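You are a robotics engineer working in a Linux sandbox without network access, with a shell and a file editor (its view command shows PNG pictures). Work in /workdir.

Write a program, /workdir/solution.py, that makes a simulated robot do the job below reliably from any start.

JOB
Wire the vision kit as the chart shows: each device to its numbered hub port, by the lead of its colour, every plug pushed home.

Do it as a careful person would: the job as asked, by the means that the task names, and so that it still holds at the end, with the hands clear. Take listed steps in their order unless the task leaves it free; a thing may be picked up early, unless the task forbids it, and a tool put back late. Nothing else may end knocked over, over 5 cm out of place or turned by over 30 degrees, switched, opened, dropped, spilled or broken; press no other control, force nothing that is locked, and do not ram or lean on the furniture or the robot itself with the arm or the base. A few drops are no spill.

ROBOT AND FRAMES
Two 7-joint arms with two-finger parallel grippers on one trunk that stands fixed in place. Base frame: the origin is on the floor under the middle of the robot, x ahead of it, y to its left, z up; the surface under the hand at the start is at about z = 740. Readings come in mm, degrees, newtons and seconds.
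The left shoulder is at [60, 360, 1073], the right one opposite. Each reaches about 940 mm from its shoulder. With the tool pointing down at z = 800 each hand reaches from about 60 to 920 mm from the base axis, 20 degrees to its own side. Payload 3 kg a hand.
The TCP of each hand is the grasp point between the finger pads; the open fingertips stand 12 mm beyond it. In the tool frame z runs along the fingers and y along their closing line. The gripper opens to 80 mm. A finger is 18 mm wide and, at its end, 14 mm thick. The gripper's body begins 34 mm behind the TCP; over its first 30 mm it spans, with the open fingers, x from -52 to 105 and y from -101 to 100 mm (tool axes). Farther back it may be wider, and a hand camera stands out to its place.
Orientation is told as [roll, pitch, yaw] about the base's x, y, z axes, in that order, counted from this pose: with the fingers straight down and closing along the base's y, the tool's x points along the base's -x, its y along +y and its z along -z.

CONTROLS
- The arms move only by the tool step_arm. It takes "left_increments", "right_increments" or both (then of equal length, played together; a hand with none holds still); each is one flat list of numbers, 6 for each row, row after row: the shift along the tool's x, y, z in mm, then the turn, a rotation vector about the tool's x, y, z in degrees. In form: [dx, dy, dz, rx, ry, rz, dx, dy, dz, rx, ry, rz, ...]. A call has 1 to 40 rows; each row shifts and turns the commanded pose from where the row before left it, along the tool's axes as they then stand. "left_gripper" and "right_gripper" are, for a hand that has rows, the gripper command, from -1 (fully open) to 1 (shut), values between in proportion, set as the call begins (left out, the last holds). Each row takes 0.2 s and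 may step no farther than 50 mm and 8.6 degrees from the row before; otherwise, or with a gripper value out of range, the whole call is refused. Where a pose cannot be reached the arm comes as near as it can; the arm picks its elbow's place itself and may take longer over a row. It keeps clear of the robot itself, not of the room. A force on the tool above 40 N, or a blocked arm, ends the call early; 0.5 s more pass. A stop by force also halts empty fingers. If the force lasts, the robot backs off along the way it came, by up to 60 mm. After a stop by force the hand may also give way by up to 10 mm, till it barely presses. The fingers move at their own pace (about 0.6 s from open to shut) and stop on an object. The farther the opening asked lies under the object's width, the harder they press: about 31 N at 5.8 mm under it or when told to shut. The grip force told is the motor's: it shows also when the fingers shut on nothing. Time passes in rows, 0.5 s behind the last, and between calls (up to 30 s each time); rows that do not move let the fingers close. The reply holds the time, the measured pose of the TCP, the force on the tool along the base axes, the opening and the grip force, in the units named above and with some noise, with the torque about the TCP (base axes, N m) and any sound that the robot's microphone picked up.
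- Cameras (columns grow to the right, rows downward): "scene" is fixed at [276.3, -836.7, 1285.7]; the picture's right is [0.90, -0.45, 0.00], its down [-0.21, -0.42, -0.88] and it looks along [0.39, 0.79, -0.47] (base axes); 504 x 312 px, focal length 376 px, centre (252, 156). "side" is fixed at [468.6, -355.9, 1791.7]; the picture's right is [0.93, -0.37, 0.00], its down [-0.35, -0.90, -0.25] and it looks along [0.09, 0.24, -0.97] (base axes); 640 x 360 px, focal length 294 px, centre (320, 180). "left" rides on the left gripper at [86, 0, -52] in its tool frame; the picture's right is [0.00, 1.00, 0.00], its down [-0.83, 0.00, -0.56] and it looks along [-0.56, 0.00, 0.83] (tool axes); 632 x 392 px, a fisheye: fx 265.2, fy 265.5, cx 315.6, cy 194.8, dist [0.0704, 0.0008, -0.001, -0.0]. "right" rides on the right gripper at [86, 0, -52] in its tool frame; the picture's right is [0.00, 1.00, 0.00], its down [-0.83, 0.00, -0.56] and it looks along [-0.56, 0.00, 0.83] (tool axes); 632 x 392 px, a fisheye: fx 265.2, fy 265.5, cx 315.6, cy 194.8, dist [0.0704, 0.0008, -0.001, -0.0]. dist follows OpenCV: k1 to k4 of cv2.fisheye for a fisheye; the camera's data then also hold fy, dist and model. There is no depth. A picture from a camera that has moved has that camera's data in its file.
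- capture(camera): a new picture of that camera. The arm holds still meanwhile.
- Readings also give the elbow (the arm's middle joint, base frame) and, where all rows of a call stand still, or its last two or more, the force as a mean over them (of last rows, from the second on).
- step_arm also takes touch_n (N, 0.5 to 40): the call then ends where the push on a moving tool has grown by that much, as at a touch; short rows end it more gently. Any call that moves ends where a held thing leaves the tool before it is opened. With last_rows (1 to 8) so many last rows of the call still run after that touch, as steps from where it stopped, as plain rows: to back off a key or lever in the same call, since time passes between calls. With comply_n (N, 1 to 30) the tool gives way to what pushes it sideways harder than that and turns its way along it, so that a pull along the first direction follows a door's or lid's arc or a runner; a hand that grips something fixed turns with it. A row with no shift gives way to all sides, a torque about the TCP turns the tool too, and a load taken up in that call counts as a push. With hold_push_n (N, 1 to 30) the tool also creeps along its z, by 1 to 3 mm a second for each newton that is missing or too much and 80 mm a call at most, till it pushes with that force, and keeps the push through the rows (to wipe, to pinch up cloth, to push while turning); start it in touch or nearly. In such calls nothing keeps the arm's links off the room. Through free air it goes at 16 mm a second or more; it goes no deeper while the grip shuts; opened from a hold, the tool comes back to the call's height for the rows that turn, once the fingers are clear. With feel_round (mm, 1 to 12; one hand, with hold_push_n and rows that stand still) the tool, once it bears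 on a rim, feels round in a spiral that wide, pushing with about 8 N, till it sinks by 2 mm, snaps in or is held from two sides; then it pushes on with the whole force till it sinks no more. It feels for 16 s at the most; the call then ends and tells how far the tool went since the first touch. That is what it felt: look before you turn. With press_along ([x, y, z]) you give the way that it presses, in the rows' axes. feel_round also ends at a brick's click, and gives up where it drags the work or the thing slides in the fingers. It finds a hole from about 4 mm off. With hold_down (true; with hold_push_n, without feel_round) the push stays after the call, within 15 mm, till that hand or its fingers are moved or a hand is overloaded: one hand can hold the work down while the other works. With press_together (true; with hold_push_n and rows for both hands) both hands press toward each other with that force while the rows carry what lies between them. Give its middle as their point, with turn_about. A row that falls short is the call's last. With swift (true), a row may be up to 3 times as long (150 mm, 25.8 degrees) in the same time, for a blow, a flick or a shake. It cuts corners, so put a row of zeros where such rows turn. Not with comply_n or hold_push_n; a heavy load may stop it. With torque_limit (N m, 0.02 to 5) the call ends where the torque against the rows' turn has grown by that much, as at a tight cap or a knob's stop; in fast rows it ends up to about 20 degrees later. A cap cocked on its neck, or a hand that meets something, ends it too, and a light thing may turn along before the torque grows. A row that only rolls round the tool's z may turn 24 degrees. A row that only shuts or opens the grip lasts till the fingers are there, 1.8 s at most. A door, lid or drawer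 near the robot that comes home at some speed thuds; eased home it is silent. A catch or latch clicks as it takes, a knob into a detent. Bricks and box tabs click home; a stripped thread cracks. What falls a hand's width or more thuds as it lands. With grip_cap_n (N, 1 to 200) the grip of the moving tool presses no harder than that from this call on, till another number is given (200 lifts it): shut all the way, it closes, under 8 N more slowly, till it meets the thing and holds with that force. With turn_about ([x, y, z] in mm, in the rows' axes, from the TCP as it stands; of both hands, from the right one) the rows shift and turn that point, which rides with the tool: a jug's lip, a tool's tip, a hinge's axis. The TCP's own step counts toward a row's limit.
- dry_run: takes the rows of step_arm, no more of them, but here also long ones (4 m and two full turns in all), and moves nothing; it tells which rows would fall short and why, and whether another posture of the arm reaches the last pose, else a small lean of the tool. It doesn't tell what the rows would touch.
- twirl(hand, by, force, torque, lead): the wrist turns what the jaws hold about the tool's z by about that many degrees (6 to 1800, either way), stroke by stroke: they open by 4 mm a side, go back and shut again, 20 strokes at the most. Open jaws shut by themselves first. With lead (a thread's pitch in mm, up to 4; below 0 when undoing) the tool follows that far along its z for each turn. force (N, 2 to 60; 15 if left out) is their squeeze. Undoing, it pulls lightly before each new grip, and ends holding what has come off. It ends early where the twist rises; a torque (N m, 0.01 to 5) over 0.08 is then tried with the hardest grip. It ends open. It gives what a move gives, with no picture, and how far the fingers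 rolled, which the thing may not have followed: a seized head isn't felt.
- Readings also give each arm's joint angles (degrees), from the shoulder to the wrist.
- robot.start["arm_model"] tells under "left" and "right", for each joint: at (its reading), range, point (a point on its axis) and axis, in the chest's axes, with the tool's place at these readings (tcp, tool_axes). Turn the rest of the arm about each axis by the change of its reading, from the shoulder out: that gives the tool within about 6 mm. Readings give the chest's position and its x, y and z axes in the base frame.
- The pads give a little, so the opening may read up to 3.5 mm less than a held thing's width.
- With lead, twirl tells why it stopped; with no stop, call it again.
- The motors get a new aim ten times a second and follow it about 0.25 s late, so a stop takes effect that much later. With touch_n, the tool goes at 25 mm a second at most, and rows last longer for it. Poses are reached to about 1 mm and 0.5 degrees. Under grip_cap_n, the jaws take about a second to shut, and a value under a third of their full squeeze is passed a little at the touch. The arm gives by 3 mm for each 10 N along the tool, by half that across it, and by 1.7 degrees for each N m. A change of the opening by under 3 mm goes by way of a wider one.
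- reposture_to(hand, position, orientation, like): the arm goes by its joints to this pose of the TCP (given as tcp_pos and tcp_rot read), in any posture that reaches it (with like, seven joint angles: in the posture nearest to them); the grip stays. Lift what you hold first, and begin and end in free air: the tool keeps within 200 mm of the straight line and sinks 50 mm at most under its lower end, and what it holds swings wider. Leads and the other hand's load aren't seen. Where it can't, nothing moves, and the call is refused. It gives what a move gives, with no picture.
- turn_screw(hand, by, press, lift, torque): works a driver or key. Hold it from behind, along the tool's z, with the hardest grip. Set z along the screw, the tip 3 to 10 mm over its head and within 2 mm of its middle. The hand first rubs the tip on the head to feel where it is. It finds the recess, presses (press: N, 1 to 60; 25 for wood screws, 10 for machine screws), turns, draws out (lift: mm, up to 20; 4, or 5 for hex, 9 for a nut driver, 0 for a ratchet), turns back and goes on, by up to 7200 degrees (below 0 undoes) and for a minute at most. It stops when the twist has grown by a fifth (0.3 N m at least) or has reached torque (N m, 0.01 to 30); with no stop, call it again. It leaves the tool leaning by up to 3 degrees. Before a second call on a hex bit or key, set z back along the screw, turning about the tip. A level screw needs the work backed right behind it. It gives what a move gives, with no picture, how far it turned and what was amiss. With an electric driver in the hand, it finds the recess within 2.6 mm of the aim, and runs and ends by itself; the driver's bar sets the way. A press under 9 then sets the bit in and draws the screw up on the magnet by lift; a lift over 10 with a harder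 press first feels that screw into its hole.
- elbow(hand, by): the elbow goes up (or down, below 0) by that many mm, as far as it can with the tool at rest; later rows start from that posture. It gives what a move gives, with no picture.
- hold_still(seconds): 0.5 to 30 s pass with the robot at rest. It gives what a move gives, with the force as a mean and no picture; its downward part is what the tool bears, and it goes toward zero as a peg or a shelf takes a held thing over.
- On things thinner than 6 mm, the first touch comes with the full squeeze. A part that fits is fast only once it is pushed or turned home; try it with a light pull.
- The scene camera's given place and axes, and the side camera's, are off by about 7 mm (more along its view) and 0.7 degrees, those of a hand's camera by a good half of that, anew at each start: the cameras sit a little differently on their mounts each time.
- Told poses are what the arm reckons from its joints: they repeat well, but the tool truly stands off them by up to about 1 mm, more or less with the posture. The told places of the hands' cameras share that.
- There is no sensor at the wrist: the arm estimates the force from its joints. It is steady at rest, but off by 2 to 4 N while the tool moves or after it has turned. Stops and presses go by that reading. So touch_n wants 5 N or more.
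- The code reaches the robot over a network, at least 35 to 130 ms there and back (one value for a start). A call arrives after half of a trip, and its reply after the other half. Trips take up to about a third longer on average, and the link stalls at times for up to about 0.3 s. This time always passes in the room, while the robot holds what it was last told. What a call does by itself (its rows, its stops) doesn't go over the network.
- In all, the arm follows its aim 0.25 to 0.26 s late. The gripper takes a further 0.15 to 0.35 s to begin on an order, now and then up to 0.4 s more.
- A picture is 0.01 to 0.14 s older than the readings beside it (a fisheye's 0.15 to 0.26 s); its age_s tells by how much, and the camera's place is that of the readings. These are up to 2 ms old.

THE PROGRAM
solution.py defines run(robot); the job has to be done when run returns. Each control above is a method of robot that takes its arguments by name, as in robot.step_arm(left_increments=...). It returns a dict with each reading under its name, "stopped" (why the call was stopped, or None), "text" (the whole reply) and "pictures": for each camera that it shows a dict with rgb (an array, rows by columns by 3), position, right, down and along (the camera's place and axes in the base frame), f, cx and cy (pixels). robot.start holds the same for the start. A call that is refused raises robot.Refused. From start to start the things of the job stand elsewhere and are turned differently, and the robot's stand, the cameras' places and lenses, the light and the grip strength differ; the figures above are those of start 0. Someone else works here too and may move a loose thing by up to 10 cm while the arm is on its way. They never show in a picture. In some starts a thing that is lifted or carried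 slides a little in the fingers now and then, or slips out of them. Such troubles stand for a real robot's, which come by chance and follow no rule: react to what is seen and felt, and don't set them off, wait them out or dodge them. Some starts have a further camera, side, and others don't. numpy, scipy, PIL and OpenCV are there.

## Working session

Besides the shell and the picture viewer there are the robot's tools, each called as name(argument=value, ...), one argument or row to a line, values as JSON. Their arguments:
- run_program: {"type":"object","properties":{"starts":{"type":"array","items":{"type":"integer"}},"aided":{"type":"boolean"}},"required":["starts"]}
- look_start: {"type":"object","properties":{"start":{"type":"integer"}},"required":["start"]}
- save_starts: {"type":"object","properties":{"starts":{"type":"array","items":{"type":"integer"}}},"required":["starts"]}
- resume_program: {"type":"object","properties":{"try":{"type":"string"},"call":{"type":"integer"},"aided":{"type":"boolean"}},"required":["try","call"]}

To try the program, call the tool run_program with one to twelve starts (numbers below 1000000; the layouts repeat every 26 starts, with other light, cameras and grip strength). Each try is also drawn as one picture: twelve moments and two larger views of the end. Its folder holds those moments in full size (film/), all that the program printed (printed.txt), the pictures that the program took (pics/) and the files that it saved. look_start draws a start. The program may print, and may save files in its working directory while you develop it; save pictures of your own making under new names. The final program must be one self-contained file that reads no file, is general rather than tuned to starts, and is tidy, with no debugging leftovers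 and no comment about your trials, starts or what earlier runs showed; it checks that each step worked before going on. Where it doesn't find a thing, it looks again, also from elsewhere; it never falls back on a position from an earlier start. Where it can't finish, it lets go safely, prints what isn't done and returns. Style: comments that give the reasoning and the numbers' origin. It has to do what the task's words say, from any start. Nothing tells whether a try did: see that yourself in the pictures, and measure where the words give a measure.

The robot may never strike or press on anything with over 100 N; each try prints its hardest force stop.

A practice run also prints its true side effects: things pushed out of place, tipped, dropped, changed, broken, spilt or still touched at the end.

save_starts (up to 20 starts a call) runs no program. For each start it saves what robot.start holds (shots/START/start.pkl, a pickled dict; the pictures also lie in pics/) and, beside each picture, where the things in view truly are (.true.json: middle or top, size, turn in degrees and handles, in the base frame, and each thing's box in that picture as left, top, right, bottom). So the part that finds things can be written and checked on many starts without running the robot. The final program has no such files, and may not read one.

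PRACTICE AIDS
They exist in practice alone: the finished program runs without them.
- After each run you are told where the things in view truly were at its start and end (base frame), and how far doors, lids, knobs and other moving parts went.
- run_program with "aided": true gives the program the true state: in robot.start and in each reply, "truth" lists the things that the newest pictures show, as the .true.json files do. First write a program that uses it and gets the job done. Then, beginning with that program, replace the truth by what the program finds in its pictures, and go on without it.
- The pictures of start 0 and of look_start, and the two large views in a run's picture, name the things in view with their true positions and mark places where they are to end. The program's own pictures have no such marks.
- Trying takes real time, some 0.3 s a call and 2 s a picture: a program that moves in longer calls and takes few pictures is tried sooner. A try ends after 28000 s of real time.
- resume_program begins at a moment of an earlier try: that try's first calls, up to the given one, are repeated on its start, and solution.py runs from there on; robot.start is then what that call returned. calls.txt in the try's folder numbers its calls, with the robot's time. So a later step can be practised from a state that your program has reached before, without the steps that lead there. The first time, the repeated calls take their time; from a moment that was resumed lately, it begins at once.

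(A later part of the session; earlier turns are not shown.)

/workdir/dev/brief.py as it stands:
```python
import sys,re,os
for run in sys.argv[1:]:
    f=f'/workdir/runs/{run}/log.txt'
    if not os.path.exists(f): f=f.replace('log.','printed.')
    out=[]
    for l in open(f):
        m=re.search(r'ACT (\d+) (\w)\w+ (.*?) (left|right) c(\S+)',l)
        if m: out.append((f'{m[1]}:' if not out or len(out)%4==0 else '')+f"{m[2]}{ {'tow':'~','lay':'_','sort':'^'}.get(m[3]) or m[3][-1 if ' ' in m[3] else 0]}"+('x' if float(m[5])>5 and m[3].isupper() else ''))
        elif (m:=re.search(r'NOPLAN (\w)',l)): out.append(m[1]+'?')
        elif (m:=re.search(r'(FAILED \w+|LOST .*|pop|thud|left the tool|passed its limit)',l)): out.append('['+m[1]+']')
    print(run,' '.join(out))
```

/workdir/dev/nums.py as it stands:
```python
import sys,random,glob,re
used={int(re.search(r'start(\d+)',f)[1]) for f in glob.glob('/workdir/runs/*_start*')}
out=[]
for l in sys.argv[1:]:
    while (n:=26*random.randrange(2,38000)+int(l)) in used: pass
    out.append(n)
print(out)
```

run_program(
  starts=[146719,955762,745215,138095,821044,762052,306897,450914,611050,241383,899343,705275],
)

```text
start 146719: the program ran to its end; ended at 647 s after 394 calls; force stops 0; side effects: none; picture: runs/034_start146719/film.png
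truly, at the start (base frame, mm): yellow lead middle [661.0, 75.0, 743.0]; yellow plug middle [691.0, 180.0, 746.0], turned -14.0 degrees; yellow plug middle [738.0, 169.0, 746.0], turned -14.0 degrees; red lead middle [571.0, 343.0, 743.0]; red plug middle [674.0, 401.0, 746.0], turned -72.0 degrees; red plug middle [689.0, 355.0, 746.0], turned -72.0 degrees; white lead middle [638.0, -36.0, 743.0]; white plug middle [703.0, 62.0, 746.0], turned -45.0 degrees; white plug middle [737.0, 28.0, 746.0], turned -45.0 degrees; green lead middle [560.0, 112.0, 743.0]; green plug middle [605.0, 221.0, 746.0], turned -34.0 degrees; green plug middle [645.0, 193.0, 746.0], turned -34.0 degrees; purple lead middle [607.0, -298.0, 743.0]; purple plug middle [699.0, -224.0, 746.0], turned -63.0 degrees; purple plug middle [721.0, -267.0, 746.0], turned -63.0 degrees; blue lead middle [621.0, -192.0, 743.0]
truly, at the end (base frame, mm): yellow lead middle [685.0, 265.0, 766.0]; yellow plug middle [776.0, 390.0, 786.0], turned -89.0 degrees; yellow plug middle [776.0, 135.0, 785.0], turned -90.0 degrees; red lead middle [679.0, 185.0, 765.0]; red plug middle [776.0, 305.0, 785.0], turned -90.0 degrees; red plug middle [776.0, 67.0, 785.0], turned -90.0 degrees; white lead middle [672.0, 125.0, 761.0]; white plug middle [776.0, 220.0, 785.0], turned -90.0 degrees; white plug middle [776.0, 33.0, 785.0], turned -90.0 degrees; green lead middle [677.0, -9.0, 763.0]; green plug middle [776.0, 101.0, 785.0], turned -90.0 degrees; green plug middle [776.0, -120.0, 785.0], turned -90.0 degrees; purple lead middle [674.0, -103.0, 763.0]; purple plug middle [776.0, -1.0, 785.0], turned -90.0 degrees; purple plug middle [776.0, -205.0, 785.0], turned -90.0 degrees; blue lead middle [683.0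, -161.0, 768.0]
All twelve plugs are home as the chart shows.

start 955762: the program ran to its end; ended at 674 s after 402 calls; force stops 0; side effects: none; picture: runs/034_start955762/film.png
truly, at the start (base frame, mm): yellow lead middle [646.0, 43.0, 743.0]; yellow plug middle [698.0, 146.0, 746.0], turned -34.0 degrees; yellow plug middle [738.0, 119.0, 746.0], turned -35.0 degrees; red lead middle [574.0, 259.0, 743.0]; red plug middle [583.0, 377.0, 746.0], turned -16.0 degrees; red plug middle [629.0, 363.0, 746.0], turned -16.0 degrees; white lead middle [630.0, -63.0, 743.0]; white plug middle [686.0, 41.0, 746.0], turned -40.0 degrees; white plug middle [723.0, 10.0, 746.0], turned -40.0 degrees; green lead middle [663.0, 179.0, 743.0]; green plug middle [742.0, 268.0, 746.0], turned -53.0 degrees; green plug middle [770.0, 229.0, 747.0], turned -53.0 degrees; purple lead middle [605.0, -279.0, 743.0]; purple plug middle [695.0, -202.0, 746.0], turned -60.0 degrees; purple plug middle [716.0, -243.0, 746.0], turned -63.0 degrees; blue lead middle [665.0, -175.0, 743.0]
truly, at the end (base frame, mm): yellow lead middle [684.0, 263.0, 766.0]; yellow plug middle [776.0, 390.0, 785.0], turned -90.0 degrees; yellow plug middle [776.0, 135.0, 786.0], turned -90.0 degrees; red lead middle [679.0, 185.0, 765.0]; red plug middle [776.0, 305.0, 785.0], turned -90.0 degrees; red plug middle [776.0, 67.0, 785.0], turned -90.0 degrees; white lead middle [672.0, 126.0, 761.0]; white plug middle [776.0, 220.0, 785.0], turned -90.0 degrees; white plug middle [776.0, 33.0, 785.0], turned -90.0 degrees; green lead middle [708.0, -12.0, 781.0]; green plug middle [776.0, 101.0, 785.0], turned -90.0 degrees; green plug middle [776.0, -120.0, 785.0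], turned 90.0 degrees; purple lead middle [675.0, -94.0, 764.0]; purple plug middle [776.0, -1.0, 786.0], turned -90.0 degrees; purple plug middle [776.0, -205.0, 785.0], turned -90.0 degrees; blue lead middle [684.0, -161.0, 766.0]
All twelve plugs are home as the chart shows.

start 745215: the program ran to its end; ended at 772 s after 481 calls; force stops 0; side effects: none; picture: runs/034_start745215/film.png
truly, at the start (base frame, mm): yellow lead middle [623.0, 96.0, 743.0]; yellow plug middle [707.0, 179.0, 746.0], turned -57.0 degrees; yellow plug middle [733.0, 138.0, 746.0], turned -57.0 degrees; red lead middle [844.0, 341.0, 746.0]; red plug middle [814.0, 459.0, 747.0], turned -11.0 degrees; red plug middle [861.0, 449.0, 746.0], turned -11.0 degrees; white lead middle [596.0, -49.0, 743.0]; white plug middle [681.0, 33.0, 746.0], turned -58.0 degrees; white plug middle [707.0, -7.0, 746.0], turned -58.0 degrees; green lead middle [645.0, 237.0, 743.0]; green plug middle [751.0, 290.0, 746.0], turned -75.0 degrees; green plug middle [763.0, 244.0, 746.0], turned -75.0 degrees; purple lead middle [685.0, -312.0, 743.0]; purple plug middle [732.0, -203.0, 746.0], turned -35.0 degrees; purple plug middle [771.0, -231.0, 746.0], turned -35.0 degrees; blue lead middle [634.0, -194.0, 743.0]
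truly, at the end (base frame, mm): yellow lead middle [684.0, 261.0, 765.0]; yellow plug middle [776.0, 390.0, 785.0], turned -89.0 degrees; yellow plug middle [776.0, 135.0, 785.0], turned -90.0 degrees; red lead middle [680.0, 195.0, 765.0]; red plug middle [776.0, 67.0, 785.0], turned 90.0 degrees; red plug middle [776.0, 305.0, 784.0], turned 90.0 degrees; white lead middle [672.0, 126.0, 761.0]; white plug middle [776.0, 220.0, 785.0], turned -90.0 degrees; white plug middle [776.0, 33.0, 785.0], turned -90.0 degrees; green lead middle [677.0, -8.0, 763.0]; green plug middle [776.0, 101.0, 785.0], turned -90.0 degrees; green plug middle [776.0, -120.0, 785.0], turned -90.0 degrees; purple lead middle [674.0, -102.0, 763.0]; purple plug middle [776.0, -1.0, 785.0], turned -90.0 degrees; purple plug middle [776.0, -205.0, 785.0], turned -90.0 degrees; blue lead middle [683.0, -161.0, 768.0]
All twelve plugs are home as the chart shows.

start 138095: the program ran to its end; ended at 702 s after 426 calls; force stops 0; side effects: none; picture: runs/034_start138095/film.png
truly, at the start (base frame, mm): yellow lead middle [606.0, 86.0, 743.0]; yellow plug middle [693.0, 165.0, 746.0], turned -60.0 degrees; yellow plug middle [717.0, 123.0, 746.0], turned -60.0 degrees; red lead middle [477.0, 340.0, 731.0]; red plug middle [583.0, 389.0, 747.0], turned -77.0 degrees; red plug middle [593.0, 342.0, 747.0], turned -77.0 degrees; white lead middle [621.0, -31.0, 743.0]; white plug middle [702.0, 55.0, 746.0], turned -55.0 degrees; white plug middle [729.0, 16.0, 746.0], turned -55.0 degrees; green lead middle [648.0, 174.0, 743.0]; green plug middle [730.0, 257.0, 746.0], turned -52.0 degrees; green plug middle [759.0, 219.0, 746.0], turned -52.0 degrees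; purple lead middle [649.0, -328.0, 743.0]; purple plug middle [723.0, -237.0, 746.0], turned -51.0 degrees; purple plug middle [753.0, -274.0, 746.0], turned -51.0 degrees; blue lead middle [602.0, -141.0, 743.0]
truly, at the end (base frame, mm): yellow lead middle [684.0, 261.0, 766.0]; yellow plug middle [776.0, 390.0, 785.0], turned -90.0 degrees; yellow plug middle [776.0, 135.0, 785.0], turned -90.0 degrees; red lead middle [680.0, 184.0, 765.0]; red plug middle [776.0, 305.0, 785.0], turned -90.0 degrees; red plug middle [776.0, 67.0, 785.0], turned -90.0 degrees; white lead middle [672.0, 118.0, 761.0]; white plug middle [776.0, 220.0, 785.0], turned -89.0 degrees; white plug middle [776.0, 33.0, 785.0], turned -90.0 degrees; green lead middle [678.0, -10.0, 763.0]; green plug middle [775.0, 101.0, 786.0], turned -89.0 degrees; green plug middle [776.0, -120.0, 785.0], turned -90.0 degrees; purple lead middle [674.0, -101.0, 762.0]; purple plug middle [776.0, -1.0, 785.0], turned -90.0 degrees; purple plug middle [776.0, -205.0, 785.0], turned -90.0 degrees; blue lead middle [683.0, -160.0, 768.0]
All twelve plugs are home as the chart shows.

start 821044: the program ran to its end; ended at 694 s after 423 calls; force stops 0; side effects: none; picture: runs/034_start821044/film.png
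truly, at the start (base frame, mm): yellow lead middle [627.0, 69.0, 743.0]; yellow plug middle [701.0, 161.0, 746.0], turned -51.0 degrees; yellow plug middle [732.0, 124.0, 746.0], turned -51.0 degrees; red lead middle [659.0, 301.0, 743.0]; red plug middle [737.0, 362.0, 746.0], turned -38.0 degrees; red plug middle [775.0, 332.0, 746.0], turned -38.0 degrees; white lead middle [649.0, -63.0, 743.0]; white plug middle [717.0, 33.0, 746.0], turned -47.0 degrees; white plug middle [750.0, -2.0, 746.0], turned -47.0 degrees; green lead middle [628.0, 191.0, 743.0]; green plug middle [691.0, 291.0, 746.0], turned -44.0 degrees; green plug middle [726.0, 257.0, 746.0], turned -44.0 degrees; purple lead middle [658.0, -334.0, 743.0]; purple plug middle [726.0, -237.0, 746.0], turned -47.0 degrees; purple plug middle [759.0, -272.0, 746.0], turned -47.0 degrees; blue lead middle [650.0, -150.0, 743.0]
truly, at the end (base frame, mm): yellow lead middle [683.0, 262.0, 765.0]; yellow plug middle [776.0, 390.0, 785.0], turned -91.0 degrees; yellow plug middle [776.0, 135.0, 785.0], turned -90.0 degrees; red lead middle [685.0, 197.0, 766.0]; red plug middle [776.0, 305.0, 785.0], turned -90.0 degrees; red plug middle [776.0, 67.0, 785.0], turned -90.0 degrees; white lead middle [672.0, 125.0, 761.0]; white plug middle [776.0, 220.0, 785.0], turned -89.0 degrees; white plug middle [776.0, 33.0, 785.0], turned -90.0 degrees; green lead middle [677.0, -9.0, 762.0]; green plug middle [776.0, 101.0, 785.0], turned -89.0 degrees; green plug middle [776.0, -120.0, 785.0], turned -90.0 degrees; purple lead middle [674.0, -101.0, 762.0]; purple plug middle [776.0, -1.0, 785.0], turned -90.0 degrees; purple plug middle [776.0, -205.0, 785.0], turned -90.0 degrees; blue lead middle [683.0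, -161.0, 767.0]
All twelve plugs are home as the chart shows.

start 762052: the program ran to its end; ended at 658 s after 399 calls; force stops 0; side effects: none; picture: runs/034_start762052/film.png
truly, at the start (base frame, mm): yellow lead middle [637.0, 119.0, 743.0]; yellow plug middle [723.0, 202.0, 746.0], turned -60.0 degrees; yellow plug middle [747.0, 160.0, 746.0], turned -60.0 degrees; red lead middle [632.0, 349.0, 743.0]; red plug middle [724.0, 423.0, 746.0], turned -63.0 degrees; red plug middle [746.0, 381.0, 746.0], turned -63.0 degrees; white lead middle [632.0, -88.0, 743.0]; white plug middle [662.0, 24.0, 746.0], turned -23.0 degrees; white plug middle [706.0, 6.0, 746.0], turned -23.0 degrees; green lead middle [502.0, 80.0, 739.0]; green plug middle [564.0, 180.0, 746.0], turned -44.0 degrees; green plug middle [599.0, 147.0, 746.0], turned -44.0 degrees; purple lead middle [613.0, -298.0, 743.0]; purple plug middle [705.0, -224.0, 746.0], turned -63.0 degrees; purple plug middle [726.0, -267.0, 746.0], turned -63.0 degrees; blue lead middle [612.0, -206.0, 743.0]
truly, at the end (base frame, mm): yellow lead middle [684.0, 261.0, 765.0]; yellow plug middle [776.0, 390.0, 785.0], turned -90.0 degrees; yellow plug middle [776.0, 135.0, 785.0], turned -90.0 degrees; red lead middle [679.0, 186.0, 765.0]; red plug middle [776.0, 305.0, 785.0], turned -90.0 degrees; red plug middle [776.0, 67.0, 785.0], turned -90.0 degrees; white lead middle [672.0, 129.0, 761.0]; white plug middle [776.0, 220.0, 785.0], turned -90.0 degrees; white plug middle [776.0, 33.0, 785.0], turned -90.0 degrees; green lead middle [677.0, -8.0, 762.0]; green plug middle [776.0, 101.0, 785.0], turned -89.0 degrees; green plug middle [776.0, -120.0, 785.0],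 turned -90.0 degrees; purple lead middle [674.0, -102.0, 763.0]; purple plug middle [776.0, -1.0, 785.0], turned -90.0 degrees; purple plug middle [776.0, -205.0, 785.0], turned -90.0 degrees; blue lead middle [683.0, -161.0, 768.0]
All twelve plugs are home as the chart shows.

start 306897: the program ran to its end; ended at 670 s after 409 calls; force stops 0; side effects: none; picture: runs/034_start306897/film.png
truly, at the start (base frame, mm): yellow lead middle [629.0, 54.0, 743.0]; yellow plug middle [678.0, 162.0, 746.0], turned -36.0 degrees; yellow plug middle [717.0, 134.0, 746.0], turned -36.0 degrees; red lead middle [532.0, 326.0, 742.0]; red plug middle [608.0, 417.0, 746.0], turned -52.0 degrees; red plug middle [638.0, 379.0, 746.0], turned -52.0 degrees; white lead middle [601.0, -40.0, 744.0]; white plug middle [683.0, 42.0, 747.0], turned -56.0 degrees; white plug middle [711.0, 5.0, 746.0], turned -58.0 degrees; green lead middle [631.0, 166.0, 743.0]; green plug middle [701.0, 258.0, 746.0], turned -43.0 degrees; green plug middle [736.0, 225.0, 746.0], turned -43.0 degrees; purple lead middle [651.0, -339.0, 743.0]; purple plug middle [687.0, -226.0, 746.0], turned -30.0 degrees; purple plug middle [729.0, -250.0, 746.0], turned -30.0 degrees; blue lead middle [633.0, -180.0, 743.0]
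truly, at the end (base frame, mm): yellow lead middle [684.0, 261.0, 766.0]; yellow plug middle [776.0, 390.0, 785.0], turned -89.0 degrees; yellow plug middle [776.0, 135.0, 785.0], turned -90.0 degrees; red lead middle [679.0, 185.0, 765.0]; red plug middle [776.0, 305.0, 785.0], turned -90.0 degrees; red plug middle [776.0, 67.0, 785.0], turned -90.0 degrees; white lead middle [672.0, 126.0, 761.0]; white plug middle [776.0, 220.0, 785.0], turned -90.0 degrees; white plug middle [776.0, 33.0, 785.0], turned -90.0 degrees; green lead middle [677.0, -4.0, 762.0]; green plug middle [776.0, 101.0, 785.0], turned -90.0 degrees; green plug middle [776.0, -120.0, 785.0], turned -90.0 degrees; purple lead middle [674.0, -100.0, 762.0]; purple plug middle [776.0, -1.0, 785.0], turned -90.0 degrees; purple plug middle [776.0, -205.0, 785.0], turned -90.0 degrees; blue lead middle [683.0, -161.0, 767.0]
All twelve plugs are home as the chart shows.

start 450914: the program ran to its end; ended at 825 s after 466 calls; force stops 0; side effects: none; picture: runs/034_start450914/film.png
truly, at the start (base frame, mm): yellow lead middle [661.0, 79.0, 744.0]; yellow plug middle [699.0, 174.0, 746.0], turned -12.0 degrees; yellow plug middle [746.0, 165.0, 746.0], turned -12.0 degrees; red lead middle [693.0, 303.0, 743.0]; red plug middle [730.0, 404.0, 746.0], turned -14.0 degrees; red plug middle [776.0, 393.0, 746.0], turned -14.0 degrees; white lead middle [619.0, -15.0, 743.0]; white plug middle [719.0, 49.0, 746.0], turned -69.0 degrees; white plug middle [736.0, 4.0, 746.0], turned -69.0 degrees; green lead middle [679.0, 141.0, 743.0]; green plug middle [693.0, 258.0, 746.0], turned -18.0 degrees; green plug middle [738.0, 243.0, 746.0], turned -18.0 degrees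; purple lead middle [650.0, -253.0, 743.0]; purple plug middle [752.0, -194.0, 746.0], turned -72.0 degrees; purple plug middle [767.0, -240.0, 747.0], turned -72.0 degrees; blue lead middle [606.0, -111.0, 743.0]
truly, at the end (base frame, mm): yellow lead middle [685.0, 267.0, 765.0]; yellow plug middle [776.0, 390.0, 785.0], turned -90.0 degrees; yellow plug middle [776.0, 135.0, 785.0], turned -90.0 degrees; red lead middle [681.0, 192.0, 765.0]; red plug middle [776.0, 305.0, 785.0], turned -90.0 degrees; red plug middle [776.0, 67.0, 785.0], turned -90.0 degrees; white lead middle [672.0, 125.0, 761.0]; white plug middle [776.0, 220.0, 785.0], turned -89.0 degrees; white plug middle [776.0, 33.0, 785.0], turned -90.0 degrees; green lead middle [677.0, -10.0, 762.0]; green plug middle [776.0, 101.0, 785.0], turned -90.0 degrees; green plug middle [776.0, -120.0, 785.0], turned -90.0 degrees; purple lead middle [674.0, -103.0, 763.0]; purple plug middle [776.0, -1.0, 785.0], turned -90.0 degrees; purple plug middle [776.0, -205.0, 786.0], turned -90.0 degrees; blue lead middle [683.0, -161.0, 768.0]
All twelve plugs are home as the chart shows.

start 611050: the program ran to its end; ended at 760 s after 445 calls; force stops 0; side effects: none; picture: runs/034_start611050/film.png
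truly, at the start (base frame, mm): yellow lead middle [655.0, 41.0, 743.0]; yellow plug middle [703.0, 150.0, 746.0], turned -35.0 degrees; yellow plug middle [741.0, 120.0, 746.0], turned -39.0 degrees; red lead middle [544.0, 207.0, 743.0]; red plug middle [568.0, 323.0, 746.0], turned -23.0 degrees; red plug middle [612.0, 304.0, 746.0], turned -23.0 degrees; white lead middle [649.0, -59.0, 743.0]; white plug middle [736.0, 17.0, 746.0], turned -59.0 degrees; white plug middle [749.0, -1.0, 746.0], turned -50.0 degrees; green lead middle [666.0, 195.0, 743.0]; green plug middle [722.0, 299.0, 746.0], turned -40.0 degrees; green plug middle [759.0, 268.0, 746.0], turned -40.0 degrees; purple lead middle [664.0, -342.0, 743.0]; purple plug middle [714.0, -236.0, 746.0], turned -37.0 degrees; purple plug middle [753.0, -265.0, 746.0], turned -37.0 degrees; blue lead middle [668.0, -213.0, 743.0]
truly, at the end (base frame, mm): yellow lead middle [684.0, 261.0, 766.0]; yellow plug middle [776.0, 390.0, 785.0], turned -89.0 degrees; yellow plug middle [776.0, 135.0, 785.0], turned -90.0 degrees; red lead middle [679.0, 185.0, 765.0]; red plug middle [776.0, 305.0, 785.0], turned -90.0 degrees; red plug middle [776.0, 67.0, 785.0], turned -90.0 degrees; white lead middle [672.0, 124.0, 761.0]; white plug middle [776.0, 220.0, 785.0], turned -89.0 degrees; white plug middle [776.0, 33.0, 785.0], turned -90.0 degrees; green lead middle [677.0, -10.0, 763.0]; green plug middle [776.0, 101.0, 785.0], turned -90.0 degrees; green plug middle [776.0, -120.0, 785.0], turned -90.0 degrees; purple lead middle [674.0, -99.0, 762.0]; purple plug middle [776.0, -1.0, 785.0], turned -90.0 degrees; purple plug middle [776.0, -205.0, 785.0], turned -90.0 degrees; blue lead middle [683.0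, -160.0, 766.0]
All twelve plugs are home as the chart shows.

start 241383: the program ran to its end; ended at 654 s after 377 calls; force stops 0; side effects: none; picture: runs/034_start241383/film.png
truly, at the start (base frame, mm): yellow lead middle [649.0, 113.0, 743.0]; yellow plug middle [739.0, 198.0, 746.0], turned -56.0 degrees; yellow plug middle [751.0, 154.0, 746.0], turned -48.0 degrees; red lead middle [505.0, 304.0, 739.0]; red plug middle [580.0, 396.0, 746.0], turned -51.0 degrees; red plug middle [610.0, 358.0, 746.0], turned -51.0 degrees; white lead middle [627.0, 19.0, 744.0]; white plug middle [723.0, 82.0, 747.0], turned -69.0 degrees; white plug middle [745.0, 44.0, 746.0], turned -69.0 degrees; green lead middle [604.0, 103.0, 746.0]; green plug middle [615.0, 218.0, 746.0], turned -18.0 degrees; green plug middle [659.0, 210.0, 747.0], turned -16.0 degrees; purple lead middle [643.0, -320.0, 743.0]; purple plug middle [685.0, -210.0, 746.0], turned -33.0 degrees; purple plug middle [726.0, -237.0, 746.0], turned -33.0 degrees; blue lead middle [605.0, -166.0, 743.0]
truly, at the end (base frame, mm): yellow lead middle [684.0, 262.0, 764.0]; yellow plug middle [776.0, 390.0, 785.0], turned -90.0 degrees; yellow plug middle [776.0, 135.0, 785.0], turned -90.0 degrees; red lead middle [680.0, 186.0, 763.0]; red plug middle [776.0, 305.0, 785.0], turned -90.0 degrees; red plug middle [776.0, 67.0, 785.0], turned -90.0 degrees; white lead middle [691.0, 126.0, 764.0]; white plug middle [776.0, 33.0, 785.0], turned -90.0 degrees; white plug middle [776.0, 220.0, 785.0], turned 83.0 degrees; green lead middle [677.0, -9.0, 761.0]; green plug middle [776.0, 101.0, 785.0], turned -90.0 degrees; green plug middle [776.0, -120.0, 785.0],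 turned -90.0 degrees; purple lead middle [674.0, -100.0, 762.0]; purple plug middle [776.0, -1.0, 785.0], turned -90.0 degrees; purple plug middle [776.0, -205.0, 785.0], turned -90.0 degrees; blue lead middle [683.0, -160.0, 767.0]
All twelve plugs are home as the chart shows.

start 899343: the program ran to its end; ended at 800 s after 476 calls; force stops 0; side effects: none; picture: runs/034_start899343/film.png
truly, at the start (base frame, mm): yellow lead middle [623.0, 96.0, 743.0]; yellow plug middle [707.0, 179.0, 746.0], turned -57.0 degrees; yellow plug middle [733.0, 138.0, 746.0], turned -57.0 degrees; red lead middle [844.0, 341.0, 746.0]; red plug middle [814.0, 459.0, 747.0], turned -11.0 degrees; red plug middle [861.0, 449.0, 746.0], turned -11.0 degrees; white lead middle [596.0, -49.0, 743.0]; white plug middle [681.0, 33.0, 746.0], turned -58.0 degrees; white plug middle [707.0, -7.0, 746.0], turned -58.0 degrees; green lead middle [645.0, 237.0, 743.0]; green plug middle [751.0, 290.0, 746.0], turned -75.0 degrees; green plug middle [763.0, 244.0, 746.0], turned -75.0 degrees; purple lead middle [685.0, -312.0, 743.0]; purple plug middle [732.0, -203.0, 746.0], turned -35.0 degrees; purple plug middle [771.0, -231.0, 746.0], turned -35.0 degrees; blue lead middle [634.0, -194.0, 743.0]
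truly, at the end (base frame, mm): yellow lead middle [684.0, 262.0, 765.0]; yellow plug middle [776.0, 390.0, 785.0], turned -90.0 degrees; yellow plug middle [776.0, 135.0, 785.0], turned -90.0 degrees; red lead middle [680.0, 175.0, 766.0]; red plug middle [775.0, 305.0, 786.0], turned -89.0 degrees; red plug middle [776.0, 67.0, 785.0], turned -90.0 degrees; white lead middle [672.0, 126.0, 760.0]; white plug middle [776.0, 220.0, 785.0], turned -90.0 degrees; white plug middle [775.0, 33.0, 784.0], turned -90.0 degrees; green lead middle [677.0, -8.0, 762.0]; green plug middle [776.0, 101.0, 785.0], turned -90.0 degrees; green plug middle [776.0, -120.0, 785.0], turned -90.0 degrees; purple lead middle [674.0, -102.0, 763.0]; purple plug middle [775.0, -1.0, 786.0], turned -90.0 degrees; purple plug middle [776.0, -205.0, 785.0], turned -90.0 degrees; blue lead middle [683.0, -161.0, 768.0]
All twelve plugs are home as the chart shows.

start 705275: the program ran to its end; ended at 712 s after 410 calls; force stops 0; side effects: none; picture: runs/034_start705275/film.png
truly, at the start (base frame, mm): yellow lead middle [649.0, 113.0, 743.0]; yellow plug middle [739.0, 198.0, 746.0], turned -56.0 degrees; yellow plug middle [751.0, 154.0, 746.0], turned -48.0 degrees; red lead middle [505.0, 304.0, 739.0]; red plug middle [580.0, 396.0, 746.0], turned -51.0 degrees; red plug middle [610.0, 358.0, 746.0], turned -51.0 degrees; white lead middle [627.0, 19.0, 744.0]; white plug middle [723.0, 82.0, 747.0], turned -69.0 degrees; white plug middle [745.0, 44.0, 746.0], turned -69.0 degrees; green lead middle [604.0, 103.0, 746.0]; green plug middle [615.0, 218.0, 746.0], turned -18.0 degrees; green plug middle [659.0, 210.0, 747.0], turned -16.0 degrees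; purple lead middle [643.0, -320.0, 743.0]; purple plug middle [685.0, -210.0, 746.0], turned -33.0 degrees; purple plug middle [726.0, -237.0, 746.0], turned -33.0 degrees; blue lead middle [605.0, -166.0, 743.0]
truly, at the end (base frame, mm): yellow lead middle [684.0, 261.0, 767.0]; yellow plug middle [776.0, 390.0, 785.0], turned -90.0 degrees; yellow plug middle [776.0, 135.0, 785.0], turned -90.0 degrees; red lead middle [679.0, 185.0, 767.0]; red plug middle [776.0, 305.0, 785.0], turned -90.0 degrees; red plug middle [776.0, 67.0, 785.0], turned -90.0 degrees; white lead middle [673.0, 128.0, 762.0]; white plug middle [776.0, 220.0, 785.0], turned -112.0 degrees; white plug middle [776.0, 33.0, 785.0], turned -90.0 degrees; green lead middle [677.0, -12.0, 763.0]; green plug middle [776.0, 101.0, 785.0], turned -90.0 degrees; green plug middle [775.0, -120.0, 786.0], turned -90.0 degrees; purple lead middle [674.0, -101.0, 762.0]; purple plug middle [776.0, -1.0, 785.0], turned -90.0 degrees; purple plug middle [776.0, -205.0, 785.0], turned -90.0 degrees; blue lead middle [683.0, -160.0, 767.0]
All twelve plugs are home as the chart shows.
```

```bash
cd /workdir/dev && python3 brief.py $(cd ../runs; ls -d 034_*); python3 nums.py 0 4 5 6 7 8 10 11 12 13 14 15
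```

```text
034_start138095 57:b^ y^ y? b? 123:wI w4 g~ g~ 195:gOx g~ g2 p5 267:pE r3 rC b6 344:bB y1 yA
034_start146719 55:b^ b? y^ y? 119:wI w4 g2 gO 197:p5 pE r3 r_ 275:rC b6 bB y1 354:yA
034_start241383 55:b^ b? y^ y? 112:wI w4 g2x gO 189:p5 pE r3 rC 273:y1 yA b6 bB
034_start306897 55:b^ y^ y? b? 120:wI w4 g_ g2 198:gO p5 pE r3 283:rC b6 bB y1 369:yA
034_start450914 56:y^ b^ b? y? 120:wI w4 g~ g2x 198:g~ g!x [pop] gO 261:p5 pE r^ r3 341:rC b6 bB y1 425:yA
034_start611050 55:b^ b? y^ y? 119:w^ w4 w~ wI 196:g2x gO r^ r3 282:rC p5 pE b6 364:bB y1 yA
034_start705275 55:b^ y^ y? b? 116:wI w4 gO g~ 189:g2 p5 pE r3 269:r_ rC y1 yA 348:b6 bB
034_start745215 55:b^ b? y^ y? 118:wI w4 g2 gO 195:p5 pE r^ r_ [FAILED take] r_ [FAILED take] r^ 307:r3 [FAILED take] r3 [FAILED take] 340:r3x rC b6 bB 417:y1 yA
034_start762052 55:b^ b? y^ y? 120:wI w4 g2 gO 197:p5 pE r3 rC 274:y1x y~ yA b6 358:bB
034_start821044 55:b^ b? y^ y? 118:wI w4 g~ g2 195:gO r^ r3 rC 275:p5 pE y1 yA 359:b6 bB
034_start899343 55:b^ y^ y? b? 120:wI w4 g2 gO 197:p5 pE r^ r3 326:r!x [pop] rC y1 394:yA b6 bB
034_start955762 55:b^ b? y^ y? 119:wI w4 g^ g2 203:gO p5 pE r3 279:rC b6 bB y1 362:yA
[770718, 589502, 455525, 506720, 141291, 622396, 328676, 207387, 675284, 455195, 582310, 780431]
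```

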